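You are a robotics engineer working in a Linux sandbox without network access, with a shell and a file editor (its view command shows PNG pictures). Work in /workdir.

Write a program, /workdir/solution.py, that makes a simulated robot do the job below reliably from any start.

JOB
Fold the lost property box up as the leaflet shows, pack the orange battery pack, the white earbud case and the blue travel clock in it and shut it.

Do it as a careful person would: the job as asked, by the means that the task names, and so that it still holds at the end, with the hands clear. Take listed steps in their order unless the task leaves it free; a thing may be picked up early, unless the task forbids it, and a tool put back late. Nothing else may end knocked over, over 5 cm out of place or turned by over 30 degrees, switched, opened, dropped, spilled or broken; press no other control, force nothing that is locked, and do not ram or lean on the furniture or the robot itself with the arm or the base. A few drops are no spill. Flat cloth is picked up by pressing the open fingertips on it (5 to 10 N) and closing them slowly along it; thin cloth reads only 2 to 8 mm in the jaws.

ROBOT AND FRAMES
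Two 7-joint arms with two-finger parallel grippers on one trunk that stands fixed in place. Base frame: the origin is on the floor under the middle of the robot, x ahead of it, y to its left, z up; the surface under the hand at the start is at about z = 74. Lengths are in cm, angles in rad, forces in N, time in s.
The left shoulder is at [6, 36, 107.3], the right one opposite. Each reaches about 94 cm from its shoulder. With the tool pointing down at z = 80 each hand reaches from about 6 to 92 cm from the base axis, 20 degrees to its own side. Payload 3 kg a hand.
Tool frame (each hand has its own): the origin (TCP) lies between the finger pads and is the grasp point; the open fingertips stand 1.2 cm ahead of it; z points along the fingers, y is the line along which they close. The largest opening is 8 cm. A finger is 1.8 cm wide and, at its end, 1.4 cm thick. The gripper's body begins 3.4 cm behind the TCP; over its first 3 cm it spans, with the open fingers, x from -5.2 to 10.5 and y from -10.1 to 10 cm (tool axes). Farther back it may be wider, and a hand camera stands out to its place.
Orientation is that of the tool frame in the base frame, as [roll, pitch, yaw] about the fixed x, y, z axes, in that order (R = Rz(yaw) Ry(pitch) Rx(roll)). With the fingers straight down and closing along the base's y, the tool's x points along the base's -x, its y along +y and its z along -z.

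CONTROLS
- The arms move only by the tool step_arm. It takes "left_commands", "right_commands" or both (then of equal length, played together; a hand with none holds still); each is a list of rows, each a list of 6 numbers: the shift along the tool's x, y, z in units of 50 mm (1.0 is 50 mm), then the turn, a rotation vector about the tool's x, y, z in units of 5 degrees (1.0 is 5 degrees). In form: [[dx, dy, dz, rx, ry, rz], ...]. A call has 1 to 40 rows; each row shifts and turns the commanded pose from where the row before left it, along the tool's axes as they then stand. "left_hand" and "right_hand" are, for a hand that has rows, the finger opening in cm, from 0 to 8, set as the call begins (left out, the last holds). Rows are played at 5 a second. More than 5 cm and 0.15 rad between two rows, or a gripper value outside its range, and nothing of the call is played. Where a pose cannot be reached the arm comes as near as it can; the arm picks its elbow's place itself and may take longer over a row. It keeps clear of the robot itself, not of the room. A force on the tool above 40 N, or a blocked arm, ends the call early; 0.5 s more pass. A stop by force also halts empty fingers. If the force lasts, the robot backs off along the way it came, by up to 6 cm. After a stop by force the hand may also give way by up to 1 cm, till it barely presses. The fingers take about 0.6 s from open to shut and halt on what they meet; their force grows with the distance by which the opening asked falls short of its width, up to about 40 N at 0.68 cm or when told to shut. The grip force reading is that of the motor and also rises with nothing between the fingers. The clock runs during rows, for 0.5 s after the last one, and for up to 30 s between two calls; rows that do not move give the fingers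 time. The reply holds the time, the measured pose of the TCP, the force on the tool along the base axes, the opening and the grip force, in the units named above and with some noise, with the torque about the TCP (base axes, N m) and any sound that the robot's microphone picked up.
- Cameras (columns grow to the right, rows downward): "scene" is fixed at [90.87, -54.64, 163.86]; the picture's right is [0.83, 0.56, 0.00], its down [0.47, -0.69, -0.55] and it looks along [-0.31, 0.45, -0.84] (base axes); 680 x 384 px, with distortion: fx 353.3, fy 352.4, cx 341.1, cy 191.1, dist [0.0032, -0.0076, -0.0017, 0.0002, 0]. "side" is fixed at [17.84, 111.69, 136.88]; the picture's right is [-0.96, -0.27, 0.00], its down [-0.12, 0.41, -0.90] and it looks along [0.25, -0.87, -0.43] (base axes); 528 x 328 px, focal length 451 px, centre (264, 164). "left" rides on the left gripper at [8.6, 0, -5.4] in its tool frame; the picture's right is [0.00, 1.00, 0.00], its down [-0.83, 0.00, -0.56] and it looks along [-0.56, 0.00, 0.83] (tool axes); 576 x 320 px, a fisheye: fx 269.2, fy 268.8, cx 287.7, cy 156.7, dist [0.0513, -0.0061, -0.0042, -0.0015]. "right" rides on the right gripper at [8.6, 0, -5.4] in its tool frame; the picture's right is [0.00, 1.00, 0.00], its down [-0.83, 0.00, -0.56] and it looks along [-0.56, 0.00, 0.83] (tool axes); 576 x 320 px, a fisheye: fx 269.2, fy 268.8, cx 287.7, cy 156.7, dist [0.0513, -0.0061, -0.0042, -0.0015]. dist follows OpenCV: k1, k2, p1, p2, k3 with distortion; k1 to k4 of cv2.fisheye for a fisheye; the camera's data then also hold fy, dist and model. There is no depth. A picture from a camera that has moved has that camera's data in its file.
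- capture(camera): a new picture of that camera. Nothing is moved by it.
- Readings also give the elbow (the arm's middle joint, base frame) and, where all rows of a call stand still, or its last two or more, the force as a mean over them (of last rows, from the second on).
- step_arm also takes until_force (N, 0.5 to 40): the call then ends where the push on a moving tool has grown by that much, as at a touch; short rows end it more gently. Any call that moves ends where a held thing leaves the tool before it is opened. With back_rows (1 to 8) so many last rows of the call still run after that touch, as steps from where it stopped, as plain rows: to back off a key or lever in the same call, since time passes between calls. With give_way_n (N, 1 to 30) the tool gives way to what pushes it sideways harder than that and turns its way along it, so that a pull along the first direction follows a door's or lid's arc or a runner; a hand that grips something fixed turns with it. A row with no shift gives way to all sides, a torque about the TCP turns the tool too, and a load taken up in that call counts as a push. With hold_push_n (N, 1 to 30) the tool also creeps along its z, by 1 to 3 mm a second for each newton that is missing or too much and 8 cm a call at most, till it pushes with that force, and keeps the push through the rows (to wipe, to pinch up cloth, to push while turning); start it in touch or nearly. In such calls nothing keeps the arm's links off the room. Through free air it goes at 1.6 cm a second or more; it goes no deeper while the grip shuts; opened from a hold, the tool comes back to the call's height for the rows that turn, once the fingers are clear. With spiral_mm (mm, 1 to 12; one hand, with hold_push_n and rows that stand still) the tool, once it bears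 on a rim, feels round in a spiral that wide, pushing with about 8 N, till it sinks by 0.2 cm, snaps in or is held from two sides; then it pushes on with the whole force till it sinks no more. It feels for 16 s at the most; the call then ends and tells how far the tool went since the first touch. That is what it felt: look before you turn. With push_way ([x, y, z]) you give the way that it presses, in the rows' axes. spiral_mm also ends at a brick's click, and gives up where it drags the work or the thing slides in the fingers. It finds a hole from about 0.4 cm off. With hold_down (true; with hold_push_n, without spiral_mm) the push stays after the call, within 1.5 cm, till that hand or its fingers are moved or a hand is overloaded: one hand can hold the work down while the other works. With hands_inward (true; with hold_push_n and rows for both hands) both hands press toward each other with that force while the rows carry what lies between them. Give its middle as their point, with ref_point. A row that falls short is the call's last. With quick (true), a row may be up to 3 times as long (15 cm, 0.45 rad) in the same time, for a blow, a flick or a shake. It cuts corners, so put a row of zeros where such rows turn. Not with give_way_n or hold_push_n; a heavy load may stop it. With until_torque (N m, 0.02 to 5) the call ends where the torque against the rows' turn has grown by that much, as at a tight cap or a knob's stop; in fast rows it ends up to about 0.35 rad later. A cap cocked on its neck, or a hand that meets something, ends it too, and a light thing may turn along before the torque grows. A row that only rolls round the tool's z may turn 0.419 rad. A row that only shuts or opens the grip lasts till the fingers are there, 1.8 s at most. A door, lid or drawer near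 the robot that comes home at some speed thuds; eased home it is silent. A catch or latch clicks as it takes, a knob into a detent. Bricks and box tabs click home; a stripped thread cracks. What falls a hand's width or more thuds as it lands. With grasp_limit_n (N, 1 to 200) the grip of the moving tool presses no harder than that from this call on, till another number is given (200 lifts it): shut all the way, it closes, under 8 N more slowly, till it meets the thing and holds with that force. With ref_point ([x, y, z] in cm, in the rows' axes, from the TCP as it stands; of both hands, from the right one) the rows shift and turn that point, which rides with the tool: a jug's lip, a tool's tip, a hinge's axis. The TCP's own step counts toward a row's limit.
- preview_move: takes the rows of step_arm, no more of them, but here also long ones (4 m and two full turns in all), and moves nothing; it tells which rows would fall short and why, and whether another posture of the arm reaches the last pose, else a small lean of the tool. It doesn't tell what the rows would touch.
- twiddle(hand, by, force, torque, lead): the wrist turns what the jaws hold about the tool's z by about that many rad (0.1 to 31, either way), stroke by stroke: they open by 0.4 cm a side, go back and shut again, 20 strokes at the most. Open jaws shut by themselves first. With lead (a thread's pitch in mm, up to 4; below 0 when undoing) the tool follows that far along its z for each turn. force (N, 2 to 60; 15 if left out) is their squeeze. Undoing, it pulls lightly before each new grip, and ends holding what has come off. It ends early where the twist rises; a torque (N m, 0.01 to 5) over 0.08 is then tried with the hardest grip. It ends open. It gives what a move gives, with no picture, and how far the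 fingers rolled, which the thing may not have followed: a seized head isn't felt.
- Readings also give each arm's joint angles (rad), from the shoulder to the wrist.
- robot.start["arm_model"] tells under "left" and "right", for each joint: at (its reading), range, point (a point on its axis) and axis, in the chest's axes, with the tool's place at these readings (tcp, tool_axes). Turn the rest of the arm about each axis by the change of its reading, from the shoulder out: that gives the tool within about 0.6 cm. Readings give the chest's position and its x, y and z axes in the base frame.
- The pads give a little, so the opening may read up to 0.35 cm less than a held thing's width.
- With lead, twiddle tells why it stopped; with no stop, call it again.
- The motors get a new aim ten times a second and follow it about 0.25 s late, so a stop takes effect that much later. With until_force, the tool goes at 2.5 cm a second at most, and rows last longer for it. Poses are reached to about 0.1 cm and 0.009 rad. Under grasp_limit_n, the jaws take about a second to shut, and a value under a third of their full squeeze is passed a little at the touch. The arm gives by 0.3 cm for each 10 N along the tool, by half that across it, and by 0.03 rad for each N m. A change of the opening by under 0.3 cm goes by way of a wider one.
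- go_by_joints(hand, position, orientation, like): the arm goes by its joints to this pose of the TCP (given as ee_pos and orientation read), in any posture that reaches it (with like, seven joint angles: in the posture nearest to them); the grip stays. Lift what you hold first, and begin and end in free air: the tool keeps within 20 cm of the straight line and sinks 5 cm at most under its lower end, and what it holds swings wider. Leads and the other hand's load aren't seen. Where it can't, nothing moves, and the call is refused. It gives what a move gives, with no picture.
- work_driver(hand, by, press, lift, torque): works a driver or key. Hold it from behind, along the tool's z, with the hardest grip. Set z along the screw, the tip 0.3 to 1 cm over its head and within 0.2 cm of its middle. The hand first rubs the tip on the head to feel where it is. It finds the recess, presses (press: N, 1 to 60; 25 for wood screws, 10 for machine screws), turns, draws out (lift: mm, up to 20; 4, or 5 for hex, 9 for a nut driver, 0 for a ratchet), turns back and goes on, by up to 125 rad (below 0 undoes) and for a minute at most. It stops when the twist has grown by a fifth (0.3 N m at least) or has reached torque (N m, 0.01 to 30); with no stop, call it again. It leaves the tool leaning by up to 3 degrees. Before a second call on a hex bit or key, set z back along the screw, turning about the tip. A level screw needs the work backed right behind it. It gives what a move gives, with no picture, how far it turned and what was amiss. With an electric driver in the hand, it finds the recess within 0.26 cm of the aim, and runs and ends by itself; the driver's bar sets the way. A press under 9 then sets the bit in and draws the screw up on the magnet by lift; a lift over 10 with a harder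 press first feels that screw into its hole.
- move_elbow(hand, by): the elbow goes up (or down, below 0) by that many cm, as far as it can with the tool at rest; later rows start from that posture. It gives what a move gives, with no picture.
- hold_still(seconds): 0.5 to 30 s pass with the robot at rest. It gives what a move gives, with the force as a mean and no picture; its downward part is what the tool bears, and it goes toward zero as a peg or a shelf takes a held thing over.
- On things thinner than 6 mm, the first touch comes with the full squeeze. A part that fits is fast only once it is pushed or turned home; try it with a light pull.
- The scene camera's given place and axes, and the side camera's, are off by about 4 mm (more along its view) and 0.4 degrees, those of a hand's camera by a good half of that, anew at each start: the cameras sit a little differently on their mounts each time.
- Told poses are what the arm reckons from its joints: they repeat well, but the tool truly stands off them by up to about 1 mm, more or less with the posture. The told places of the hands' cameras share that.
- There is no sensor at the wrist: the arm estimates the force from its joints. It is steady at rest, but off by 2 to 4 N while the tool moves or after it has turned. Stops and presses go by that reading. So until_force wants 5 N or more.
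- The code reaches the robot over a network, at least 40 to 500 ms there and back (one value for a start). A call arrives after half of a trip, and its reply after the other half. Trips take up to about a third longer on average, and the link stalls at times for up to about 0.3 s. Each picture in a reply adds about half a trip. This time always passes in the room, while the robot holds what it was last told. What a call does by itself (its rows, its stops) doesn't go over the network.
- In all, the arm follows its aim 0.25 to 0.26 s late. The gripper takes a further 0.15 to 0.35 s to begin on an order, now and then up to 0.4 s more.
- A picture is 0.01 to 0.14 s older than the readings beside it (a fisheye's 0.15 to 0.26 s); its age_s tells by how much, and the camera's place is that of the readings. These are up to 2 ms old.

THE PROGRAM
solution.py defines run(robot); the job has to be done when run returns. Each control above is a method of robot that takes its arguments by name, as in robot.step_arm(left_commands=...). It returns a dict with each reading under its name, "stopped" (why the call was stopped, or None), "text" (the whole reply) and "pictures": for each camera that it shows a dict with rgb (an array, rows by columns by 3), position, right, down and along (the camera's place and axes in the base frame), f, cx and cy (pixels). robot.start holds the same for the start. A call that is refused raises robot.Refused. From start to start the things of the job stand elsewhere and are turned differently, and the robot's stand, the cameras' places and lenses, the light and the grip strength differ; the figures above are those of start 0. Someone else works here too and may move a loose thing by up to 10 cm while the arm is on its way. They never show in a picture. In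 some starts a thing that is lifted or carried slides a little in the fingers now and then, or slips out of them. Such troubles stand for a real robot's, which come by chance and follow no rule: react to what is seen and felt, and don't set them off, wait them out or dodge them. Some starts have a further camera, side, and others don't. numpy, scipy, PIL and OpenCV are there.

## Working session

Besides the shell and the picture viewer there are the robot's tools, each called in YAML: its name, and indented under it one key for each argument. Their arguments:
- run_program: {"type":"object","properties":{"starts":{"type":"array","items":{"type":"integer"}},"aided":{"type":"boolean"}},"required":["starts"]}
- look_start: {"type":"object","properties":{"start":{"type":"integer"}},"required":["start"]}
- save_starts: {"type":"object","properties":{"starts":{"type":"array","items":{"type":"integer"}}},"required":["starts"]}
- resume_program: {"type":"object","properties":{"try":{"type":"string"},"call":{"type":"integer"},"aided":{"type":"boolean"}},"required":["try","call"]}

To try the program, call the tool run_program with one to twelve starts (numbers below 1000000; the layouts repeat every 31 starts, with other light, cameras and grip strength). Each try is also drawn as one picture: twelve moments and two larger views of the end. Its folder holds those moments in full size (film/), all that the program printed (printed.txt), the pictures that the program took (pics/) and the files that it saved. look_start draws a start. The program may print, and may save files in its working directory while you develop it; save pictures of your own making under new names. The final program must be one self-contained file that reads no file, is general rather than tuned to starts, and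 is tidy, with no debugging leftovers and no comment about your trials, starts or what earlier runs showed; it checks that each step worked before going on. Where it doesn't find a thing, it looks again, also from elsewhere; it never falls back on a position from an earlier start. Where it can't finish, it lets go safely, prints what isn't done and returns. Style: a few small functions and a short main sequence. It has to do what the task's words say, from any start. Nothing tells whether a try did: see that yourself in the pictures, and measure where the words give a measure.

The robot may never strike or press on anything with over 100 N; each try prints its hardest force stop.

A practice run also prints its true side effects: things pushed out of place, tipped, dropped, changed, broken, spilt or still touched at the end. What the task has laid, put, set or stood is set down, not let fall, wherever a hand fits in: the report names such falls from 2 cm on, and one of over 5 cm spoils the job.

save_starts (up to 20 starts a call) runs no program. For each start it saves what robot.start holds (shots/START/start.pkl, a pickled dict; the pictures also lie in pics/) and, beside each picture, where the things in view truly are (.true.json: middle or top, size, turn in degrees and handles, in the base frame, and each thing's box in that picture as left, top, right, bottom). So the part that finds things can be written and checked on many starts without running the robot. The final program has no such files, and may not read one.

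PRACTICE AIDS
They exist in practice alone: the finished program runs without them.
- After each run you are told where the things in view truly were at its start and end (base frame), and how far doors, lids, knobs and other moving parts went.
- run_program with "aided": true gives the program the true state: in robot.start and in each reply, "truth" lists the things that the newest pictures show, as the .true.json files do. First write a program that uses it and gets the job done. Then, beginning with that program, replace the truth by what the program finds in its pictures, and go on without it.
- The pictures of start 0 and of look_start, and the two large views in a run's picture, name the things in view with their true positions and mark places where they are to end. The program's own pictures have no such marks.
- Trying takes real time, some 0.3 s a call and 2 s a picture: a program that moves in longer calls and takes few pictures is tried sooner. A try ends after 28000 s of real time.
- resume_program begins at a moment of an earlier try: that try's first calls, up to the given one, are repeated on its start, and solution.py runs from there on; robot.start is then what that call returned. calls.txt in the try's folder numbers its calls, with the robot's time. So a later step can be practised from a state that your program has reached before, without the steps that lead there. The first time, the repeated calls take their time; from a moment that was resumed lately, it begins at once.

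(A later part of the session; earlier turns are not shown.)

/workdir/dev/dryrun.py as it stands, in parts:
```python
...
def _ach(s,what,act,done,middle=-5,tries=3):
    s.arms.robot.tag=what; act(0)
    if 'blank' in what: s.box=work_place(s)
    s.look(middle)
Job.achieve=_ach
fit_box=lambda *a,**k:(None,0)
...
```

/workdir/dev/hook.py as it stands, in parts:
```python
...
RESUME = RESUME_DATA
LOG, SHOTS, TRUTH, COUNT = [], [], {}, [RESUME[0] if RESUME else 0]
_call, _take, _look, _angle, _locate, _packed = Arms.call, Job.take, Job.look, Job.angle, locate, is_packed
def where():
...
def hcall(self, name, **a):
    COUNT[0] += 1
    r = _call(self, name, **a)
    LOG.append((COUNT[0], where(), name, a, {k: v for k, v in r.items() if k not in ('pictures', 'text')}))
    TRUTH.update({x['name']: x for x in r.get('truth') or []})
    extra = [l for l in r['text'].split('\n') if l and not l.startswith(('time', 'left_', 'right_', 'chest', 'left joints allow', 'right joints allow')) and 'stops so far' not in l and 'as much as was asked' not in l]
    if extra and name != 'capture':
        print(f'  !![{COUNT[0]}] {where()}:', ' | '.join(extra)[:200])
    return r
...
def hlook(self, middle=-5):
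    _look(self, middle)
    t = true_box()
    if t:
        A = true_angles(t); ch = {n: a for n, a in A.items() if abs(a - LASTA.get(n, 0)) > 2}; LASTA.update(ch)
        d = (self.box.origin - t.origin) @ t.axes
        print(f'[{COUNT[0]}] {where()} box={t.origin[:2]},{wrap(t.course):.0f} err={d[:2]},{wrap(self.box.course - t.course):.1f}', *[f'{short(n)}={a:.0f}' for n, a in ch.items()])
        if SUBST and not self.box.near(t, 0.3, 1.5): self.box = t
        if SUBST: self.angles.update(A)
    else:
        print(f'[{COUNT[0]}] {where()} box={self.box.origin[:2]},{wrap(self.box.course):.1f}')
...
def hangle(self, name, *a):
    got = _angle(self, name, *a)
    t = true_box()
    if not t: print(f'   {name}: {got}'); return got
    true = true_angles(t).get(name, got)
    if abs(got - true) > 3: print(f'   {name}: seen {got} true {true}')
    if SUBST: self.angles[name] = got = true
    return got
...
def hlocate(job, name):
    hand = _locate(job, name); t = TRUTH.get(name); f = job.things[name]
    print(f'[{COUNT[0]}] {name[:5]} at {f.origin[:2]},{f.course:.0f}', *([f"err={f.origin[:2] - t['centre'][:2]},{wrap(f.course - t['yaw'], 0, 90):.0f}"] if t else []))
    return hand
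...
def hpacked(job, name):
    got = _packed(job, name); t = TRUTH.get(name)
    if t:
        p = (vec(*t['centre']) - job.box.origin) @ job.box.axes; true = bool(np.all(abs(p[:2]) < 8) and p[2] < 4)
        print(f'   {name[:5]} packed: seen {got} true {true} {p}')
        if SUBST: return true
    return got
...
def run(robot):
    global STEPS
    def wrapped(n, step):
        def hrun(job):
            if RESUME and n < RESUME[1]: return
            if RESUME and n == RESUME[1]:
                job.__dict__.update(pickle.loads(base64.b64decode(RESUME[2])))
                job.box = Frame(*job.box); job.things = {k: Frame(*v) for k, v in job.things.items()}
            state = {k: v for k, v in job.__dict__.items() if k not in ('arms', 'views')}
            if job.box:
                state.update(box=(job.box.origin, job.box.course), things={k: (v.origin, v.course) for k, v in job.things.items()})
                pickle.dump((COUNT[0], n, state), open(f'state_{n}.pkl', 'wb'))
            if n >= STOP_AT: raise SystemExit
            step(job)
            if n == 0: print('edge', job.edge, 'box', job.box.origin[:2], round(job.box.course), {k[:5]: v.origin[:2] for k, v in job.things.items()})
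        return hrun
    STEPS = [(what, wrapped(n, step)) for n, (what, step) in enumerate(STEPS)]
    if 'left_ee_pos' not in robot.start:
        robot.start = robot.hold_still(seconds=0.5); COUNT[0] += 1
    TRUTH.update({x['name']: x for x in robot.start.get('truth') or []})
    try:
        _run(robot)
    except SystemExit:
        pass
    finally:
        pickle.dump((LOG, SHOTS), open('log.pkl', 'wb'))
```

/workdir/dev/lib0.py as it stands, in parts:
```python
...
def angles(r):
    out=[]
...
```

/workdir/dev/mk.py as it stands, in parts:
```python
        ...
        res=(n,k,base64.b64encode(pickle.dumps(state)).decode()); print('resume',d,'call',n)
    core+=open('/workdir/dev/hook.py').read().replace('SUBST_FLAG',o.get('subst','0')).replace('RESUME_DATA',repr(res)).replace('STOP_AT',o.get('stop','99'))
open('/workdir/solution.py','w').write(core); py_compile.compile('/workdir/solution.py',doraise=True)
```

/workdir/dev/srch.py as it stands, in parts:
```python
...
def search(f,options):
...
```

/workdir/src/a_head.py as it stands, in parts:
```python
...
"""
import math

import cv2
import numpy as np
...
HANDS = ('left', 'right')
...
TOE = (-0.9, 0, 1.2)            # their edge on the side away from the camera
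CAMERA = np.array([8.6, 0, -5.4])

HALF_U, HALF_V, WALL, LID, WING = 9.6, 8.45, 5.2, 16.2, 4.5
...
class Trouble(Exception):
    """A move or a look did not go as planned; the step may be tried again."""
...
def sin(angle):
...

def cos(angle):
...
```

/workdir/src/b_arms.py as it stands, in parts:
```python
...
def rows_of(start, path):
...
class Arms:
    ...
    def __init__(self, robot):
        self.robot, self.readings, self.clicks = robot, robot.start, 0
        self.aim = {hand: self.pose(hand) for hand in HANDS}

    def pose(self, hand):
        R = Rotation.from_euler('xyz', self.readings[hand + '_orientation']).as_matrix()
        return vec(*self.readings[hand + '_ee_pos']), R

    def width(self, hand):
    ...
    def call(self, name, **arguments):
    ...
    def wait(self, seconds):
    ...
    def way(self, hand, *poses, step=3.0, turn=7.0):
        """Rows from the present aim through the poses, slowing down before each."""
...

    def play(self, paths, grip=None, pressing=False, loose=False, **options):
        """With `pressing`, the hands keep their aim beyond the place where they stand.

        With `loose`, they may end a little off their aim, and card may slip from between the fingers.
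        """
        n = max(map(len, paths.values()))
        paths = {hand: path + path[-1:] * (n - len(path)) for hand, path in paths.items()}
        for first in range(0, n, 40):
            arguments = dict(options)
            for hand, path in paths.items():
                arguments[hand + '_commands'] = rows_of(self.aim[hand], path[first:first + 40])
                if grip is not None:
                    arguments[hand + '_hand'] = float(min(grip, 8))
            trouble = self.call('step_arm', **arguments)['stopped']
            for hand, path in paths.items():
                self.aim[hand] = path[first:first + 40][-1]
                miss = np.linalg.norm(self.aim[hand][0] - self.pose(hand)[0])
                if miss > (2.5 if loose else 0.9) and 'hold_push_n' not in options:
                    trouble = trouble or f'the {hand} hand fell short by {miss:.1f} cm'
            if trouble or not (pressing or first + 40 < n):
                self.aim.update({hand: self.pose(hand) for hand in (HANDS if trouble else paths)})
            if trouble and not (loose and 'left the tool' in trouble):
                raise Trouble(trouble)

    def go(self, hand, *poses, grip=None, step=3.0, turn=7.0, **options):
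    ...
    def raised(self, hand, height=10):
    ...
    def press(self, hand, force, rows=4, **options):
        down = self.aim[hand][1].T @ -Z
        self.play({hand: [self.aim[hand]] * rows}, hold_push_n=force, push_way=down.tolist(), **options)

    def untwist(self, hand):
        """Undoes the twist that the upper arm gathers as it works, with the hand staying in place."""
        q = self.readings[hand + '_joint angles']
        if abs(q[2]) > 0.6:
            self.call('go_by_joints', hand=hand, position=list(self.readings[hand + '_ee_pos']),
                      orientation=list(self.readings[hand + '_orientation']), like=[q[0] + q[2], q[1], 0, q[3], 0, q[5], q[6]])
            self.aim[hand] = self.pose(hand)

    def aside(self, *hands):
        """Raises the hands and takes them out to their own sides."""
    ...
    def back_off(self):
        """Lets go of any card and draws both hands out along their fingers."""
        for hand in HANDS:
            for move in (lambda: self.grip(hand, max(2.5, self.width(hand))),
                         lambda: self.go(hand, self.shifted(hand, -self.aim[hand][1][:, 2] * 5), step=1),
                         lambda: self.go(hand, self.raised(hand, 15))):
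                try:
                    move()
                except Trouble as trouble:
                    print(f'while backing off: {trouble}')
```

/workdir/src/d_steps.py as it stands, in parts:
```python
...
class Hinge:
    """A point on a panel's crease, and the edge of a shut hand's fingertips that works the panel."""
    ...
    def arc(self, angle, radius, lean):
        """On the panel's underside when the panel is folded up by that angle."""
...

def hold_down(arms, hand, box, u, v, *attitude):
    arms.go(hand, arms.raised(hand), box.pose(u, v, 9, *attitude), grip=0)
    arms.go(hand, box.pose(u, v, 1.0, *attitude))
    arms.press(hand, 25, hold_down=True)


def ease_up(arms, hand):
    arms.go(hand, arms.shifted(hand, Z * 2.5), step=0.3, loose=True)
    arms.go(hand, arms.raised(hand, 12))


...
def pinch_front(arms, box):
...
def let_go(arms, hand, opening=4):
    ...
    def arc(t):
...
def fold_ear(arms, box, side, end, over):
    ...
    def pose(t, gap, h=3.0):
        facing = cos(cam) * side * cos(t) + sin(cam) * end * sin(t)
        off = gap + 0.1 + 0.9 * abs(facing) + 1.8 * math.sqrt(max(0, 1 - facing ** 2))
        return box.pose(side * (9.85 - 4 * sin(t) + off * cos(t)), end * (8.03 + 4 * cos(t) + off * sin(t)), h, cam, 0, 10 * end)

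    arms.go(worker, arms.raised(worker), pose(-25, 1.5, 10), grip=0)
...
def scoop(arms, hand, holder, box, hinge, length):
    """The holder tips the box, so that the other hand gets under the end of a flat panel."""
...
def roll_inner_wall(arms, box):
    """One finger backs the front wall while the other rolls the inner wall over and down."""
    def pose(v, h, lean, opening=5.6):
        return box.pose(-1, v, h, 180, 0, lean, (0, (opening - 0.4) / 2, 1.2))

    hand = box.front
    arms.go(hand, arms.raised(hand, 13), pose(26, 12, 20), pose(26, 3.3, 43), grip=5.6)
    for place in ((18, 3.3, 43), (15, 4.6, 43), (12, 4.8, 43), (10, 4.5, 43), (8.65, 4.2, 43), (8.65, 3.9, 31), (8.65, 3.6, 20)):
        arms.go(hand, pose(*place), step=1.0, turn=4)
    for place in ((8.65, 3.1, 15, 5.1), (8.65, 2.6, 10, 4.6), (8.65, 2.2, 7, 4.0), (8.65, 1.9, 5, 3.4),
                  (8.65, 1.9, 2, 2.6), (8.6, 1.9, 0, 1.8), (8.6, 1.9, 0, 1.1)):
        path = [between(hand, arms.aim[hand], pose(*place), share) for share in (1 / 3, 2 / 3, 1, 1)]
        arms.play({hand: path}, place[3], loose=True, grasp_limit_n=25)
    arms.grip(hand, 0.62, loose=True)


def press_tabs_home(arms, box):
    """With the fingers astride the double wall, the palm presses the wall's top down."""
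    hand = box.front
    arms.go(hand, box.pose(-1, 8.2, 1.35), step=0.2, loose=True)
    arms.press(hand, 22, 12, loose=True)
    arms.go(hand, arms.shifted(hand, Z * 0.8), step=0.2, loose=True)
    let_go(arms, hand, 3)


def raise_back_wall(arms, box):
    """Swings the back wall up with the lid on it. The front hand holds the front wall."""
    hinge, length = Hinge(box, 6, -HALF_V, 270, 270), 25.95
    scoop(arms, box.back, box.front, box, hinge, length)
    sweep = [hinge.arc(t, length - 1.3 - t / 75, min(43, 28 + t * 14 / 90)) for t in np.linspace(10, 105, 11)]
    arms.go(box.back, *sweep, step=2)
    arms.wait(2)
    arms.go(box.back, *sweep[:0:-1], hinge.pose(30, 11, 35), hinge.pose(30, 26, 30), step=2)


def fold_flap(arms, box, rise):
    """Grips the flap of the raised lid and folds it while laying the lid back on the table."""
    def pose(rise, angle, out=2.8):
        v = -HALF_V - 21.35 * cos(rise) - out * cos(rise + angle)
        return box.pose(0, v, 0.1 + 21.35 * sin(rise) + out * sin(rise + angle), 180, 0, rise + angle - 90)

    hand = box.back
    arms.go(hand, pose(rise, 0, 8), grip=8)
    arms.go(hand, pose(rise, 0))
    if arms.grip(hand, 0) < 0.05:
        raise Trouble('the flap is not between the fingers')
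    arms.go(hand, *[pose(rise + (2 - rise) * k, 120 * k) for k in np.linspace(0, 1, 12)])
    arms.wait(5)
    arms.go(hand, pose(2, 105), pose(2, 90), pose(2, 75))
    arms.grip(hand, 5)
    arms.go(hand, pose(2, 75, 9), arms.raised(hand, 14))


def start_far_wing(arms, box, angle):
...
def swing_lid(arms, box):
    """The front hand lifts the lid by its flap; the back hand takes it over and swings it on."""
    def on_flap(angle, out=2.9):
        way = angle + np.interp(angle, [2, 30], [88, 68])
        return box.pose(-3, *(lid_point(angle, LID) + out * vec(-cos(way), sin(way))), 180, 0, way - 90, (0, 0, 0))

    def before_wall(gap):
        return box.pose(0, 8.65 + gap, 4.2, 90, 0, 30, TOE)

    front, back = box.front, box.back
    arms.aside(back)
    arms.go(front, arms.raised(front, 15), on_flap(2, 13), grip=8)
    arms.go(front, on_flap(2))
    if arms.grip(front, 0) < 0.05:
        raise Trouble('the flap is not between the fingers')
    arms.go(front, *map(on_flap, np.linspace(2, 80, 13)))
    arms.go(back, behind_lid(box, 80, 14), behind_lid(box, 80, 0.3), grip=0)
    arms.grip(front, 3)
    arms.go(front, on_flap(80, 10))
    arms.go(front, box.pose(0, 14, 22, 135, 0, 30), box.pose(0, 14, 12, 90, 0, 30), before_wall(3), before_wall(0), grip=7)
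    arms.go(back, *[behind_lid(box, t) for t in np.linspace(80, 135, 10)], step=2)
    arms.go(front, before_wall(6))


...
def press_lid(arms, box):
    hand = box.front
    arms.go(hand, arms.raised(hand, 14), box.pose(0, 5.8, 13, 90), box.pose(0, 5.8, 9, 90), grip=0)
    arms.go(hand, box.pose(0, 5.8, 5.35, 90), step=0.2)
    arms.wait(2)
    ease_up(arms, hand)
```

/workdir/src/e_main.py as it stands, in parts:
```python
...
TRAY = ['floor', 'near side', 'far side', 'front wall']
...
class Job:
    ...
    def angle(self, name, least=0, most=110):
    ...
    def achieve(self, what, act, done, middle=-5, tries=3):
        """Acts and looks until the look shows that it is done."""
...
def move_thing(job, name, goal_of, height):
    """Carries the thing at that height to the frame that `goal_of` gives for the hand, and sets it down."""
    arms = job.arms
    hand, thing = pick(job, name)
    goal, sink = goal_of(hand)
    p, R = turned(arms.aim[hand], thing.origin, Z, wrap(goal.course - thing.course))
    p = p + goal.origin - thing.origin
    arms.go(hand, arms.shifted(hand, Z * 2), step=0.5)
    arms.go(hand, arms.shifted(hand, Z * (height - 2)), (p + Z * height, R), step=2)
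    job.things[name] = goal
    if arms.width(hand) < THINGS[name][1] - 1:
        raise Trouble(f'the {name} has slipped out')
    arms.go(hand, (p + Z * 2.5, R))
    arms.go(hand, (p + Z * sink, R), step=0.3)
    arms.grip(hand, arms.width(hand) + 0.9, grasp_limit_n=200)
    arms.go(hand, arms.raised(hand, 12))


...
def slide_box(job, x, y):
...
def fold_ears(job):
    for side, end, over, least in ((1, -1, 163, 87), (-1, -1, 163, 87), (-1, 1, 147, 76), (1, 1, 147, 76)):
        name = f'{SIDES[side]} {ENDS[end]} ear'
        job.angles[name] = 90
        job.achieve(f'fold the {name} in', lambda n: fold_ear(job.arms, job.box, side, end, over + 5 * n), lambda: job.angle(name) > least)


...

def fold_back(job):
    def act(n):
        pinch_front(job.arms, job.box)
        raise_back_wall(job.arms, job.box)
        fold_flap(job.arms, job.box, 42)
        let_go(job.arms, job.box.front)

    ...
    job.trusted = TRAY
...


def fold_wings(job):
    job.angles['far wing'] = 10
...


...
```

```bash
cd /workdir
python3 - <<'E'
p='src/b_arms.py'; s=open(p).read()
a=s.index('    def play('); b=s.index('    def go(')
s=s[:a]+'''    def play(self, paths, grip=None, pressing=False, holding=False, slack=0.9, **options):
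        """With `pressing`, the hands keep their aim beyond the place where they stand.

        With `holding`, the path is given up when something leaves the fingers.
        """
        self.last_moved = list(paths)
        while any(paths.values()):
            n = min(40, max(map(len, paths.values())))
            parts = {hand: (path + (path[-1:] or [self.aim[hand]]) * n)[:n] for hand, path in paths.items()}
            arguments = {hand + '_commands': rows_of(self.aim[hand], part) for hand, part in parts.items()}
            if grip is not None:
                arguments.update({hand + '_hand': float(min(grip, 8)) for hand in paths})
            stopped = self.call('step_arm', **arguments, **options)['stopped']
            if stopped and (holding or 'left the tool' not in stopped):
                self.settle(*HANDS)
                raise Trouble(stopped)
            if stopped:
                self.settle(*paths)
                row = min(n, int(re.search(r'row (\\d+)', stopped)[1]))
                paths = {hand: self.way(hand, parts[hand][row - 1]) + path[row:] for hand, path in paths.items()}
                continue
            self.aim.update({hand: part[-1] for hand, part in parts.items()})
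            miss, hand = max((np.linalg.norm(self.aim[hand][0] - self.pose(hand)[0]), hand) for hand in paths)
            if miss > slack:
                self.settle(*HANDS)
                raise Trouble(f'the {hand} hand fell short by {miss:.1f} cm')
            paths = {hand: path[n:] for hand, path in paths.items()}
        if not pressing:
            self.settle(*paths)

'''+s[b:]
s=s.replace('''        self.robot, self.readings, self.clicks = robot, robot.start, 0
        self.aim = {hand: self.pose(hand) for hand in HANDS}
''','''        self.robot, self.readings, self.clicks = robot, robot.start, 0
        self.aim, self.last_moved = {}, []
        self.settle(*HANDS)

    def settle(self, *hands):
        self.aim.update({hand: self.pose(hand) for hand in hands})
''')
s=s.replace("hold_push_n=force, push_way=down.tolist(), **options)","slack=2.5, hold_push_n=force, push_way=down.tolist(), **options)")
s=s.replace("            self.aim[hand] = self.pose(hand)\n\n    def aside","            self.settle(hand)\n\n    def aside")
s=s.replace('''        """Lets go of any card and draws both hands out along their fingers."""
        for hand in HANDS:''','''        """Lets go of any card and draws both hands out along their fingers, the working one first."""
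        for hand in sorted(HANDS, key=lambda hand: hand not in self.last_moved):''')
s=s.replace("[1][:, 2] * 5), step=1),","[1][:, 2] * 5), step=1, slack=3),")
open(p,'w').write(s)

p='src/a_head.py'; s=open(p).read()
s=s.replace("import math\n","import math\nimport re\n")
s=s.replace("CAMERA = np","HEEL = (0.9, 0, 1.2)            # their edge on the camera's side\nCAMERA = np")
open(p,'w').write(s)

p='src/d_steps.py'; s=open(p).read()
s=s.replace("step=0.3, loose=True)","step=0.3, slack=2.5)").replace("loose=True, grasp_limit_n=25","grasp_limit_n=25").replace("0.62, loose=True)","0.62)")
s=s.replace("step=0.2, loose=True)\n    arms.press(hand, 22, 12, loose=True)","step=0.2)\n    arms.press(hand, 22, 12)").replace("Z * 0.8), step=0.2, loose=True)","Z * 0.8), step=0.2, slack=2.5)")
s=s.replace('''def hold_down(arms, hand, box, u, v, *attitude):
    arms.go(hand, arms.raised(hand), box.pose(u, v, 9, *attitude), grip=0)
    arms.go(hand, box.pose(u, v, 1.0, *attitude))
    arms.press(hand, 25, hold_down=True)
''','''def hold_down(arms, hand, box, u, v, *attitude, h=0.2):
    arms.go(hand, arms.raised(hand), box.pose(u, v, 9 + h / 2, *attitude), grip=0)
    arms.go(hand, box.pose(u, v, h + 0.8, *attitude))
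    arms.press(hand, 25, hold_down=True)
''')
s=s.replace("end * (8.03 + 4 * cos(t) + off * sin(t)), h, cam, 0, 10 * end)","end * (8.03 + 4 * cos(t) + off * sin(t)), h, cam,\n                        np.interp(side * t, [0, 60], [-8, 0]) if side > 0 else 0, 10 * end)")
s=s.replace("np.interp(side * t, [0, 60]","np.interp(t, [0, 60]")
a=s.index('def raise_back_wall('); b=s.index('def fold_flap(')
s=s[:a]+'''def raise_back_wall(arms, box):
    """Swings the back wall up with the lid on it. The front hand holds the box, leaning out of the lid's way."""
    hinge, length = Hinge(box, 6, -HALF_V, 270, 270), 25.95
    pinch_front(arms, box)
    scoop(arms, box.back, box.front, box, hinge, length)
    let_go(arms, box.front)
    hold_down(arms, box.front, box, 1, 8.35, 90, 0, 35, HEEL, h=5.35)
    sweep = [hinge.arc(t, length - 1.3 - t / 75, min(43, 28 + t * 14 / 90)) for t in np.linspace(10, 110, 11)]
    arms.go(box.back, *sweep, step=2)
    arms.wait(2)
    arms.go(box.back, *sweep[:0:-1], hinge.pose(30, 11, 35), hinge.pose(30, 26, 30), step=2)
    ease_up(arms, box.front)


'''+s[b:]
s=s.replace('''    hand = box.back
    arms.go(hand, pose(rise, 0, 8), grip=8)''','''    hand = box.back
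    pinch_front(arms, box)
    arms.go(hand, pose(rise, 0, 8), grip=8)''')
s=s.replace("for k in np.linspace(0, 1, 12)])","for k in np.linspace(0, 1, 12)], holding=True)")
s=s.replace("    arms.go(hand, pose(2, 75, 9), arms.raised(hand, 14))\n","    arms.go(hand, pose(2, 75, 9), arms.raised(hand, 14))\n    let_go(arms, box.front)\n")
s=s.replace("np.linspace(2, 80, 13)))","np.linspace(2, 80, 13)), holding=True)")
open(p,'w').write(s)

p='src/e_main.py'; s=open(p).read()
a=s.index('def fold_back('); b=s.index('def fold_wings(')
s=s[:a]+'''def to_lid_place(job):
    """Slides the tray to where both hands can work the lid, with the near wing out over the table's edge."""
    slide_box(job, job.edge + 10, 20 - 0.3 * (job.edge - 35))


def lid_rise(job):
    """The slope of the line from the back wall's foot to the lid's end."""
    return job.angle('back wall') + job.angle('lid') * LID / (LID + WALL)


def fold_back(job):
    def raise_it(n):
        to_lid_place(job)
        raise_back_wall(job.arms, job.box)

    job.trusted = TRAY
    job.achieve('raise the back wall', raise_it, lambda: lid_rise(job) > 20, -12)
    rise = lid_rise(job)
    job.angles['flap'] = 68
    job.achieve('fold the flap', lambda n: fold_flap(job.arms, job.box, rise), lambda: job.angle('flap') > 45, -12)


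'''+s[b:]
s=s.replace("(p + Z * height, R), step=2)","(p + Z * height, R), step=2, holding=True)")
s=s.replace("job.angle(name) > least)","job.angle(name) > least)").replace("(1, -1, 163, 87), (-1, -1, 163, 87)","(1, -1, 163, 85), (-1, -1, 163, 85)")
open(p,'w').write(s)
E
sed -i "s/^Job.achieve=_ach/Job.achieve=_ach\nlid_rise=lambda j:42/" dev/dryrun.py
sed -i "s/if 'blank' in what: s.box=work_place(s)/if 'blank' in what: s.box=Frame(work_place(s).origin+X*0.8,work_place(s).course)/" dev/dryrun.py
(python3 dev/dryrun.py 35 1 > tmp/d1.txt; python3 dev/dryrun.py 45 -1 >> tmp/d1.txt) & python3 dev/dryrun.py 55 1 ; wait; cat tmp/d1.txt
```

```text
== edge 55 1
  close the lid clear=1.84 23/24 @shut:1253/swing_lid:890
== edge 35 1
  fold the near back ear in links=-3.03 (0, (2, 2))/13 @fold_ears:1197/fold_ear:758
  fold the near front ear in links=-1.45 (0, (2, 2))/10 @fold_ears:1197/fold_ear:758
  roll the front wall over links=1.46 (0, (2, 2))/4 @fold_front:1212/roll_inner_wall:792
  fold the near wing lim=0.00 ('right', 7, 'q3=2.86')/16 @fold_wing:857/crease:672
  fold the near wing reach=7.02 ('right', 7)/16 @fold_wing:857/crease:672
  close the lid clear=1.84 23/24 @shut:1253/swing_lid:890
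== edge 45 -1
  close the lid clear=1.84 23/24 @shut:1253/swing_lid:890
```

```bash
cd /workdir; python3 - <<'E'
p='dev/hook.py'; s=open(p).read()
# print only what matters; the rest goes to a file
s=s.replace("LOG, SHOTS,","_print = print\nDETAIL = []\ndef note(*a): DETAIL.append(' '.join(map(str, a)))\ndef print(*a):\n    note(*a); _print(*a)\nLOG, SHOTS,",1)
s=s.replace("print(f'[{COUNT[0]}] {where()} box=","note(f'[{COUNT[0]}] {where()} box=").replace("print(f'[{COUNT[0]}] {name[:5]} at","note(f'[{COUNT[0]}] {name[:5]} at")
s=s.replace("if not t: print(f'   {name}: {got}')","if not t: note(f'   {name}: {got}')").replace("if abs(got - true) > 3: print(","if abs(got - true) > 3: note(")
s=s.replace("print(f'   {name[:5]} packed","note(f'   {name[:5]} packed").replace("if n == 0: print(","if n == 0: note(")
s=s.replace("        print(f'  !![{COUNT[0]}] {where()}:', ' | '.join(extra)[:200])","        (note if 'left the tool' in extra[0] or extra == ['heard: click, click'] else print)(f'  !![{COUNT[0]}] {where()}:', ' | '.join(extra)[:150])")
s=s.replace("        pickle.dump((LOG, SHOTS), open('log.pkl', 'wb'))","        pickle.dump((LOG, SHOTS), open('log.pkl', 'wb'))\n        open('detail.txt', 'w').write('\\n'.join(DETAIL) + '\\n')")
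open(p,'w').write(s)
E
python3 dev/mk.py subst=1
```

```text
(no output)
```

run_program:
  starts: [1,12,18,3]
  aided: true

```text
start 1: the program ran to its end; ended at 842 s after 375 calls; force stops 1, the hardest at 40 N; side effects: none; picture: runs/037_start1/film.png
truly, at the start (base frame, cm): lost property box middle [68.5, 1.4, 74.1], turned 172.0 degrees; orange battery pack middle [60.3, -35.3, 75.1], turned 73.0 degrees; lost property box inside top [68.5, 1.2, 74.2], turned 172.0 degrees; white earbud case middle [75.0, -40.8, 75.1], turned 143.0 degrees; blue travel clock middle [61.1, 40.8, 74.9], turned 138.0 degrees; lost property box lid flap middle [64.0, -30.4, 74.1], turned to -0.0 degrees (shut 90.0, open 0.0); lost property box lid middle [65.5, -20.2, 74.1], turned to -0.0 degrees (shut 90.0, open 0.0); lost property box right front ear middle [58.0, 14.1, 74.1], turned to 0.0 degrees (shut 90.0, open 0.0); lost property box wall top middle [70.5, 15.1, 74.1], turned to -0.0 degrees (shut 90.0, open 0.0); lost property box right lid wing middle [54.2, -19.0, 74.1], turned to 0.0 degrees (shut 90.0, open 0.0); lost property box front wall middle [70.1, 12.3, 74.1], turned to -0.0 degrees (shut 90.0, open 0.0); lost property box inner wall middle [70.9, 17.9, 74.1], turned to -0.0 degrees (shut 90.0, open 0.0); lost property box left lid wing middle [76.6, -22.1, 74.1], turned to 0.0 degrees (shut 90.0, open 0.0); lost property box right side middle [56.4, 3.1, 74.1], turned to 0.0 degrees (shut 90.0, open 0.0); lost property box back wall middle [67.0, -9.6, 74.1], turned to -0.0 degrees (shut 90.0, open 0.0); lost property box left front ear middle [82.2, 10.7, 74.1], turned to -0.0 degrees (shut 90.0, open 0.0)
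truly, at the end (base frame, cm): lost property box middle [59.8, 18.1, 74.1], turned -179.0 degrees; orange battery pack middle [60.1, -48.6, 75.0], turned 1.0 degrees; lost property box inside top [59.8, 18.0, 74.2], turned -179.0 degrees; white earbud case middle [83.8, -33.5, 75.1], turned -180.0 degrees; blue travel clock middle [61.1, 40.8, 74.9], turned 138.0 degrees; lost property box wall top middle [59.6, 26.3, 79.3], turned to 95.9 degrees (shut 90.0, open 0.0); lost property box inner wall middle [59.6, 26.1, 76.7], turned to 83.3 degrees (shut 90.0, open 0.0); lost property box front wall middle [59.6, 26.6, 76.7], turned to 89.5 degrees (shut 90.0, open 0.0); lost property box left side middle [69.4, 18.3, 76.7], turned to 90.7 degrees (shut 90.0, open 0.0); lost property box left front ear middle [66.3, 26.5, 76.6], turned to 89.6 degrees (shut 90.0, open 0.0); lost property box right front ear middle [53.0, 26.2, 76.7], turned to 89.6 degrees (shut 90.0, open 0.0); lost property box left back ear middle [66.8, 10.1, 76.6], turned to 92.2 degrees (shut 90.0, open 0.0); lost property box lid flap middle [60.5, -14.0, 74.1], turned to 0.9 degrees (shut 90.0, open 0.0); lost property box right side middle [50.2, 17.9, 76.7], turned to 89.9 degrees (shut 90.0, open 0.0); lost property box right back ear middle [53.1, 9.8, 76.7], turned to 90.4 degrees (shut 90.0, open 0.0); lost property box lid middle [60.3, -3.7, 74.1], turned to 0.1 degrees (shut 90.0, open 0.0)
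truly, parts that move: lost property box lid flap turns from 90 (shut) to 0 (open) degrees: -0 at the start, -0.3 to 0.9 on the way, 0.9 at the end; lost property box lid turns from 90 (shut) to 0 (open) degrees: -0 at the start, -1.3 to 5 on the way, 0.1 at the end; lost property box right front ear turns from 90 (shut) to 0 (open) degrees: 0 at the start, -28.2 to 140.1 on the way, 89.6 at the end; lost property box wall top turns from 90 (shut) to 0 (open) degrees: -0 at the start, -0 to 101 on the way, 95.9 at the end; lost property box right lid wing turns from 90 (shut) to 0 (open) degrees: 0 at the start, 0 to 0.1 on the way, 0.1 at the end; lost property box front wall turns from 90 (shut) to 0 (open) degrees: -0 at the start, -0 to 90.6 on the way, 89.5 at the end; lost property box inner wall turns from 90 (shut) to 0 (open) degrees: -0 at the start, -0 to 96.7 on the way, 83.3 at the end; lost property box left lid wing turns from 90 (shut) to 0 (open) degrees: 0 at the start, 0 to 4.6 on the way, 0.9 at the end
  !![241] fold_front/act/press_tabs_home: stopped in row 4 (left hand): the force on the tool passed its limit at 40 N (the readings are from after the stop); the commanded pose is now the mea
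roll the front wall over: stopped in row 4 (left hand): the force on the tool passed its limit at 40 N (the readings are from after the stop); the commanded pose is now the measured one
Stopped: could not raise the back wall. Not done: the back wall and the flap, the wings, packing, shutting the lid.

start 12: the program ran to its end; ended at 643 s after 333 calls; force stops 1, the hardest at 40 N; side effects: none; picture: runs/037_start12/film.png
truly, at the start (base frame, cm): lost property box middle [60.2, 5.1, 74.1], turned 10.0 degrees; orange battery pack middle [58.3, -29.6, 75.0], turned -75.0 degrees; lost property box inside top [60.2, 5.2, 74.2], turned 10.0 degrees; white earbud case middle [80.3, -44.8, 75.1], turned -130.0 degrees; blue travel clock middle [66.7, 45.9, 74.9], turned -138.0 degrees; lost property box inner wall middle [63.0, -11.4, 74.1], turned to -0.0 degrees (shut 90.0, open 0.0); lost property box left front ear middle [50.1, -8.0, 74.1], turned to -0.0 degrees (shut 90.0, open 0.0); lost property box wall top middle [62.5, -8.7, 74.1], turned to -0.0 degrees (shut 90.0, open 0.0); lost property box front wall middle [62.0, -5.9, 74.1], turned to -0.0 degrees (shut 90.0, open 0.0); lost property box lid middle [56.5, 26.5, 74.1], turned to 0.0 degrees (shut 90.0, open 0.0); lost property box right lid wing middle [67.6, 28.8, 74.1], turned to 0.0 degrees (shut 90.0, open 0.0); lost property box lid flap middle [54.8, 36.7, 74.1], turned to 0.0 degrees (shut 90.0, open 0.0); lost property box back wall middle [58.3, 16.0, 74.1], turned to -0.0 degrees (shut 90.0, open 0.0); lost property box left lid wing middle [45.3, 25.0, 74.1], turned to 0.0 degrees (shut 90.0, open 0.0); lost property box right back ear middle [70.3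, 17.9, 74.1], turned to 0.0 degrees (shut 90.0, open 0.0); lost property box left side middle [48.1, 3.0, 74.1], turned to 0.0 degrees (shut 90.0, open 0.0)
truly, at the end (base frame, cm): lost property box middle [55.2, -14.2, 74.1], turned 0.0 degrees; orange battery pack middle [50.9, -39.6, 75.0], turned 1.0 degrees; lost property box inside top [55.2, -14.1, 74.2], turned 0.0 degrees; white earbud case middle [80.3, -44.8, 75.1], turned -130.0 degrees; blue travel clock middle [66.7, 45.9, 74.9], turned -138.0 degrees; lost property box inner wall middle [55.1, -26.3, 77.6], turned to 63.3 degrees (shut 90.0, open 0.0); lost property box right front ear middle [61.9, -22.9, 76.7], turned to 81.8 degrees (shut 90.0, open 0.0); lost property box wall top middle [55.1, -27.9, 75.4], turned to 53.5 degrees (shut 90.0, open 0.0); lost property box left front ear middle [48.4, -22.8, 76.7], turned to 82.1 degrees (shut 90.0, open 0.0); lost property box front wall middle [55.1, -25.2, 74.7], turned to 12.5 degrees (shut 90.0, open 0.0); lost property box right back ear middle [62.1, -6.0, 76.7], turned to 89.6 degrees (shut 90.0, open 0.0); lost property box lid middle [55.3, 7.6, 74.1], turned to 0.2 degrees (shut 90.0, open 0.0); lost property box left back ear middle [48.4, -6.0, 76.7], turned to 90.7 degrees (shut 90.0, open 0.0); lost property box back wall middle [55.2, -3.1, 74.1], turned to -0.3 degrees (shut 90.0, open 0.0); lost property box right lid wing middle [66.6, 7.9, 74.1], turned to 1.1 degrees (shut 90.0, open 0.0); lost property box right side middle [64.8, -14.3, 76.7], turned to 88.8 degrees (shut 90.0, open 0.0)
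truly, parts that move: lost property box inner wall turns from 90 (shut) to 0 (open) degrees: -0 at the start, -0 to 107.3 on the way, 63.3 at the end; lost property box left front ear turns from 90 (shut) to 0 (open) degrees: -0 at the start, -50 to 141.2 on the way, 82.1 at the end; lost property box wall top turns from 90 (shut) to 0 (open) degrees: -0 at the start, -0 to 99.4 on the way, 53.5 at the end; lost property box front wall turns from 90 (shut) to 0 (open) degrees: -0 at the start, -0.1 to 90.6 on the way, 12.5 at the end; lost property box lid turns from 90 (shut) to 0 (open) degrees: 0 at the start, -1.5 to 4.3 on the way, 0.2 at the end; lost property box right lid wing turns from 90 (shut) to 0 (open) degrees: 0 at the start, 0 to 4.6 on the way, 1.1 at the end; lost property box lid flap turns from 90 (shut) to 0 (open) degrees: 0 at the start, 0 to 0.3 on the way, 0.3 at the end; lost property box back wall turns from 90 (shut) to 0 (open) degrees: -0 at the start, -0.6 to 10.8 on the way, -0.3 at the end
  !![98] fold_sides/fold_side/crease: stopped in row 11 (left hand): the force on the tool passed its limit at 40 N (the readings are from after the stop); the commanded pose is now the me
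fold the near side up: stopped in row 11 (left hand): the force on the tool passed its limit at 40 N (the readings are from after the stop); the commanded pose is now the measured one
raise the back wall: the right hand holds 0.16 cm where it expected a wall
slide the box: the right hand holds 0.00 cm where it expected a wall
slide the box: the right hand holds 0.00 cm where it expected a wall
Stopped: could not slide the box. Not done: the back wall and the flap, the wings, packing, shutting the lid.

start 18: the program ran to its end; ended at 837 s after 377 calls; force stops 0; side effects: none; picture: runs/037_start18/film.png
truly, at the start (base frame, cm): lost property box middle [70.9, 0.7, 74.1], turned -169.0 degrees; orange battery pack middle [64.1, -36.9, 75.0], turned 108.0 degrees; lost property box inside top [70.9, 0.6, 74.2], turned -169.0 degrees; white earbud case middle [83.7, -44.3, 75.1], turned 118.0 degrees; blue travel clock middle [69.9, 36.9, 74.9], turned -164.0 degrees; lost property box wall top middle [68.1, 14.3, 74.1], turned to -0.0 degrees (shut 90.0, open 0.0); lost property box front wall middle [68.7, 11.6, 74.1], turned to -0.0 degrees (shut 90.0, open 0.0); lost property box inner wall middle [67.5, 17.1, 74.1], turned to -0.0 degrees (shut 90.0, open 0.0); lost property box right lid wing middle [64.2, -23.2, 74.1], turned to 0.0 degrees (shut 90.0, open 0.0); lost property box right front ear middle [56.7, 9.2, 74.1], turned to -0.0 degrees (shut 90.0, open 0.0); lost property box left front ear middle [80.6, 14.1, 74.1], turned to -0.0 degrees (shut 90.0, open 0.0); lost property box lid flap middle [77.2, -30.7, 74.1], turned to 0.0 degrees (shut 90.0, open 0.0); lost property box right side middle [58.9, -1.7,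 74.1], turned to 0.0 degrees (shut 90.0, open 0.0); lost property box lid middle [75.2, -20.6, 74.1], turned to 0.0 degrees (shut 90.0, open 0.0); lost property box left side middle [82.8, 3.1, 74.1], turned to 0.0 degrees (shut 90.0, open 0.0); lost property box right back ear middle [61.1, -12.5, 74.1], turned to 0.0 degrees (shut 90.0, open 0.0)
truly, at the end (base frame, cm): lost property box middle [65.3, 16.4, 74.1], turned -179.0 degrees; orange battery pack middle [64.0, -50.0, 75.0], turned 180.0 degrees; lost property box inside top [65.3, 16.3, 74.2], turned -179.0 degrees; white earbud case middle [83.7, -44.3, 75.1], turned 118.0 degrees; blue travel clock middle [69.9, 36.9, 74.9], turned -164.0 degrees; lost property box wall top middle [65.2, 24.6, 79.3], turned to 91.8 degrees (shut 90.0, open 0.0); lost property box inner wall middle [65.2, 24.4, 76.7], turned to 87.4 degrees (shut 90.0, open 0.0); lost property box front wall middle [65.2, 24.9, 76.7], turned to 89.5 degrees (shut 90.0, open 0.0); lost property box left front ear middle [71.9, 24.7, 76.7], turned to 89.6 degrees (shut 90.0, open 0.0); lost property box left side middle [74.9, 16.5, 76.7], turned to 90.1 degrees (shut 90.0, open 0.0); lost property box right front ear middle [58.5, 24.5, 76.7], turned to 89.6 degrees (shut 90.0, open 0.0); lost property box left back ear middle [72.3, 8.3, 76.7], turned to 91.2 degrees (shut 90.0, open 0.0); lost property box right side middle [55.7, 16.2, 76.7], turned to 90.0 degrees (shut 90.0, open 0.0); lost property box lid flap middle [65.8, -15.7, 74.1], turned to 0.4 degrees (shut 90.0, open 0.0); lost property box right back ear middle [58.6, 8.1, 76.7], turned to 90.8 degrees (shut 90.0, open 0.0); lost property box lid middle [65.7, -5.4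, 74.1], turned to 0.2 degrees (shut 90.0, open 0.0)
truly, parts that move: lost property box wall top turns from 90 (shut) to 0 (open) degrees: -0 at the start, -0 to 99.5 on the way, 91.8 at the end; lost property box front wall turns from 90 (shut) to 0 (open) degrees: -0 at the start, -0 to 90.6 on the way, 89.5 at the end; lost property box inner wall turns from 90 (shut) to 0 (open) degrees: -0 at the start, -0 to 103.8 on the way, 87.4 at the end; lost property box right lid wing turns from 90 (shut) to 0 (open) degrees: 0 at the start, 0 to 0.2 on the way, 0.2 at the end; lost property box right front ear turns from 90 (shut) to 0 (open) degrees: -0 at the start, -34.4 to 141.8 on the way, 89.6 at the end; lost property box left front ear turns from 90 (shut) to 0 (open) degrees: -0 at the start, -34.5 to 141.7 on the way, 89.6 at the end; lost property box lid flap turns from 90 (shut) to 0 (open) degrees: 0 at the start, 0 to 0.8 on the way, 0.4 at the end; lost property box right side turns from 90 (shut) to 0 (open) degrees: 0 at the start, 0 to 152 on the way, 90 at the end
Stopped: could not raise the back wall. Not done: the back wall and the flap, the wings, packing, shutting the lid.

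start 3: the program ran to its end; ended at 794 s after 367 calls; force stops 1, the hardest at 40 N; side effects: none; picture: runs/037_start3/film.png
truly, at the start (base frame, cm): lost property box middle [58.8, 19.8, 74.1], turned -174.0 degrees; orange battery pack middle [68.2, -28.0, 75.0], turned 176.0 degrees; lost property box inside top [58.8, 19.7, 74.2], turned -174.0 degrees; white earbud case middle [47.7, -23.9, 75.1], turned 12.0 degrees; blue travel clock middle [64.1, 47.9, 74.9], turned -63.0 degrees; lost property box right front ear middle [45.5, 29.6, 74.1], turned to -0.0 degrees (shut 90.0, open 0.0); lost property box right side middle [46.7, 18.5, 74.1], turned to 0.0 degrees (shut 90.0, open 0.0); lost property box front wall middle [57.6, 30.9, 74.1], turned to -0.0 degrees (shut 90.0, open 0.0); lost property box wall top middle [57.3, 33.7, 74.1], turned to -0.0 degrees (shut 90.0, open 0.0); lost property box lid flap middle [62.4, -12.0, 74.1], turned to 0.0 degrees (shut 90.0, open 0.0); lost property box inner wall middle [57.0, 36.4, 74.1], turned to -0.0 degrees (shut 90.0, open 0.0); lost property box lid middle [61.2, -1.8, 74.1], turned to 0.0 degrees (shut 90.0, open 0.0); lost property box right lid wing middle [50.0, -3.4, 74.1], turned to 0.0 degrees (shut 90.0, open 0.0); lost property box right back ear middle [47.9, 7.6, 74.1], turned to 0.0 degrees (shut 90.0, open 0.0); lost property box left lid wing middle [72.5, -0.9, 74.1], turned to 0.0 degrees (shut 90.0, open 0.0); lost property box back wall middle [60.0, 8.8, 74.1], turned to -0.0 degrees (shut 90.0, open 0.0)
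truly, at the end (base frame, cm): lost property box middle [44.8, 22.4, 74.1], turned -179.0 degrees; orange battery pack middle [68.2, -28.0, 75.0], turned 176.0 degrees; lost property box inside top [44.8, 22.3, 74.2], turned -179.0 degrees; white earbud case middle [47.6, -39.9, 75.1], turned -1.0 degrees; blue travel clock middle [64.1, 47.9, 74.9], turned -63.0 degrees; lost property box wall top middle [44.7, 30.7, 79.3], turned to 96.8 degrees (shut 90.0, open 0.0); lost property box inner wall middle [44.7, 30.4, 76.7], turned to 82.8 degrees (shut 90.0, open 0.0); lost property box front wall middle [44.7, 30.9, 76.7], turned to 89.5 degrees (shut 90.0, open 0.0); lost property box left front ear middle [51.4, 30.8, 76.7], turned to 89.6 degrees (shut 90.0, open 0.0); lost property box left side middle [54.4, 22.5, 76.7], turned to 90.2 degrees (shut 90.0, open 0.0); lost property box right front ear middle [38.1, 30.6, 76.7], turned to 89.6 degrees (shut 90.0, open 0.0); lost property box left back ear middle [51.8, 14.4, 76.7], turned to 92.3 degrees (shut 90.0, open 0.0); lost property box lid flap middle [45.2, -9.6, 74.1], turned to 0.7 degrees (shut 90.0, open 0.0); lost property box right side middle [35.2, 22.3, 76.7], turned to 89.8 degrees (shut 90.0, open 0.0); lost property box right back ear middle [38.1, 14.2, 76.7], turned to 91.9 degrees (shut 90.0, open 0.0); lost property box lid middle [45.1, 0.7, 74.1], turned to 0.1 degrees (shut 90.0, open 0.0)
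truly, parts that move: lost property box right front ear turns from 90 (shut) to 0 (open) degrees: -0 at the start, -35.4 to 140.8 on the way, 89.6 at the end; lost property box right side turns from 90 (shut) to 0 (open) degrees: 0 at the start, 0 to 152.7 on the way, 89.8 at the end; lost property box front wall turns from 90 (shut) to 0 (open) degrees: -0 at the start, -0 to 90.6 on the way, 89.5 at the end; lost property box wall top turns from 90 (shut) to 0 (open) degrees: -0 at the start, -0 to 100 on the way, 96.8 at the end; lost property box lid flap turns from 90 (shut) to 0 (open) degrees: 0 at the start, 0 to 1 on the way, 0.7 at the end; lost property box inner wall turns from 90 (shut) to 0 (open) degrees: -0 at the start, -0.1 to 103.9 on the way, 82.8 at the end; lost property box lid turns from 90 (shut) to 0 (open) degrees: 0 at the start, -0.9 to 5.6 on the way, 0.1 at the end; lost property box right lid wing turns from 90 (shut) to 0 (open) degrees: 0 at the start, 0 to 0.2 on the way, 0.2 at the end
  !![35] bring_blank/drag: stopped in row 35 (left hand): the force on the tool passed its limit at 40 N (the readings are from after the stop); the commanded pose is now the me
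slide the blank to the edge: stopped in row 35 (left hand): the force on the tool passed its limit at 40 N (the readings are from after the stop); the commanded pose is now the measured one
Stopped: could not raise the back wall. Not done: the back wall and the flap, the wings, packing, shutting the lid.
```

```bash
cd /workdir; python3 dev/lg.py 037_start1 233 243;  python3 dev/lg.py 037_start1 268 288; echo; python3 dev/lg.py 037_start12 94 99; grep -n "fold_front" runs/037_start12/detail.txt;  grep -n "fold_front" runs/037_start18/detail.txt runs/037_start3/detail.txt; python3 dev/lg.py 037_start3 33 36
```

```text
233 roll_inner_wal l[-1.43  7.75  1.97] F[-1 -2  0] w=1.8 FW=90 WT=100 IW=62 BW=0 lid=-0 flap=0 NS=90 NW=0 NBE=91 NFE=90 FS=91 FW=1 FBE=93 FFE=90 B=[60.6 -4.2],83 
234 roll_inner_wal l[-1.47  7.9   1.93] F[-1 -3  2] w=1.4 WT=89 IW=78 B=[60.6 -4.2],83 
235 roll_inner_wal l[-1.42  8.04  1.97] F[-1 -3  2] w=1.02 WT=76 IW=96 B=[60.5 -4.2],83 
236 let_go r[ 9.25 -5.98  3.22] F[ 4 -2 -3] w=3.96 WT=82 B=[60.7 -4.2],84 stopped in row 5 (left hand): the held t
237 let_go r[ 9.25 -5.97  3.22] F[ 4 -2 -3] w=3.96  
238 let_go r[ 9.31 -5.98 10.86] F[ 3  1 -5] w=3.96 WT=84 IW=95 B=[60.6 -4.2],84 
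239 aside r[ -8.39 -40.89  23.96] F[ 0  0 -2] w=3.96 WT=87 B=[60.6 -4.2],84 
240 press_tabs_hom l[-1.4   8.31  1.23] F[-1  0  1] w=1.12 IW=92 B=[60.7 -4.3],84 
241 press_tabs_hom l[-1.47  8.19  0.74] F[0 1 4] w=0.74 WT=94 IW=86 B=[60.8 -4.3],84 stopped in row 4 (left hand): the force 
242 back_off l[-1.46  8.19  0.73] F[-1  1  4] w=2.52  
243 back_off l[-1.5   8.15  5.68] F[ 0  0 -1] w=2.52  
268 pinch l[-0.07  8.15  8.94] F[0 0 0] w=4.0 FW=90 WT=93 IW=86 BW=-0 lid=0 flap=0 NS=90 NW=0 NBE=91 NFE=90 FS=91 FW=1 FBE=93 FFE=90 B=[59.6 15.5],90 
269 pinch l[-0.06  8.23  2.99] F[ 0 -1  0] w=4.0  
270 pinch l[-0.05  8.22  3.  ] F[ 0 -1  0] w=0.62  
271 scoop r[  6.08 -38.19   2.22] F[ 3 -1 -3] w=0.0  
272 scoop l[-0.89  8.26  5.86] F[ 0  0 -2] w=0.62  
273 scoop r[  6.45 -34.12   2.23] F[ 2 -4 -4] w=0.0  
274 scoop l[-0.04  8.26  3.  ] F[-1  0  0] w=0.62 lid=5 B=[59.6 15.5],90 
275 let_go l[-0.04  8.16  3.  ] F[-1  0  0] w=4.02  
276 let_go l[-0.02  8.01 10.77] F[0 1 0] w=4.02  
277 hold_down l[ 1.03  7.21 12.26] F[-1  1 -2] w=0.0 lid=4 B=[59.5 15.9],90 
278 hold_down l[1.13 6.64 6.65] F[-1  2 -1] w=0.0 lid=0 B=[59.5 16.4],91 
279 hold_down l[1.2  6.49 4.54] F[-2 -1  7] w=0.0 lid=-1 B=[59.5 16.5],91 
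280 raise_back_wal r[  5.96 -13.38  22.86] F[ 0 -1 -4] w=0.0 WT=94 IW=85 B=[59.4 18.2],91 
281 raise_back_wal r[ 6.15 -4.1  21.26] F[ 3 -2 -3] w=0.0 lid=0 B=[59.4 18.2],91 
282 raise_back_wal l[1.2  4.82 2.74] F[-1  3 -2] w=0.0 r[ 6.14 -4.1  21.26] F[ 3 -1 -5] w=0.0  
283 raise_back_wal r[  5.44 -32.95  11.68] F[ 1 -2 -5] w=0.0  
284 raise_back_wal r[  5.39 -42.02  25.48] F[ 2 -3 -5] w=0.0  
285 ease_up l[1.2  4.84 5.2 ] F[-2  2 -2] w=0.0  
286 ease_up l[ 1.22  4.82 11.03] F[-1  2 -3] w=0.0  
287 look l[ 1.21  4.8  14.05] F[-1  3 -2] w=0.0 r[  5.4  -42.01  25.46] F[ 2 -2 -3] w=0.0  
288 look l[ 0.83  2.29 22.43] F[ 0  1 -1] w=7.96 r[  0.11 -31.76  22.37] F[ 0  0 -2] w=8.0  

94 hold_down l[ 5.91 -7.38  9.12] F[0 0 2] w=0.0 FW=0 WT=0 IW=-0 BW=0 lid=-0 flap=0 NS=1 NW=0 NBE=0 NFE=0 FS=11 FW=1 FBE=1 FFE=0 B=[55.3  3.4],-88 
95 hold_down l[ 5.96 -7.44  0.99] F[0 0 2] w=0.0  
96 hold_down l[ 5.94 -7.42  0.44] F[-8 -1 25] w=0.0  
97 reach_under r[-14.94   7.4   -2.74] F[1 3 3] w=0.0  
98 crease r[-14.33   6.96   3.03] F[-1  4  5] w=0.0 BW=5 NS=36 NBE=2 FBE=5 B=[56.1  3.4],-85 stopped in row 11 (left hand): the force
99 back_off r[-15.63   6.24   3.06] F[0 3 5] w=2.5 BW=0 NS=21 NBE=1 FBE=1 B=[57.1  3.4],-83 
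19:[254] fold_front box=[57.2  3.4],-81 err=[0.3  0.06],1.4 FW=90 WT=74 IW=105 NS=90 NFE=90 FS=90 FFE=90
runs/037_start18/detail.txt:17:  !![246] fold_front/act/press_tabs_home: heard: click, click
runs/037_start18/detail.txt:18:[256] fold_front box=[66.2 -6.1],87 err=[ 0.3  -0.04],-0.7 FW=90 WT=90 IW=90 NS=90 NFE=90 FS=90 FFE=90
runs/037_start3/detail.txt:16:  !![233] fold_front/act/press_tabs_home: heard: click, click
runs/037_start3/detail.txt:17:[244] fold_front box=[46.4 -0.5],87 err=[0.38 0.11],-0.7 FW=90 WT=88 IW=91 NS=90 NFE=90 FS=90 FFE=90
33 drag l[ 5.79 11.34  0.82] F[1 1 1] w=0.0 r[  2.08 -21.71   0.87] F[ 0 -1  0] w=0.0 FW=-0 WT=-0 IW=-0 BW=-0 lid=0 flap=0 NS=0 NW=0 NBE=0 NFE=-0 FS=0 FW=0 FBE=0 FFE=-0 B=[58.8 19.8],96 
34 drag l[ 5.78 11.25  0.27] F[-1  2  8] w=0.0 r[  2.11 -21.7    0.21] F[-1 -2  7] w=0.0  
35 drag l[3.9  8.74 0.28] F[-2  0  4] w=0.0 r[ -1.65 -23.78   0.21] F[ 0 -1  1] w=0.0  stopped in row 35 (left hand): the force
36 back_off l[3.94 8.7  0.29] F[0 2 0] w=2.5  
```

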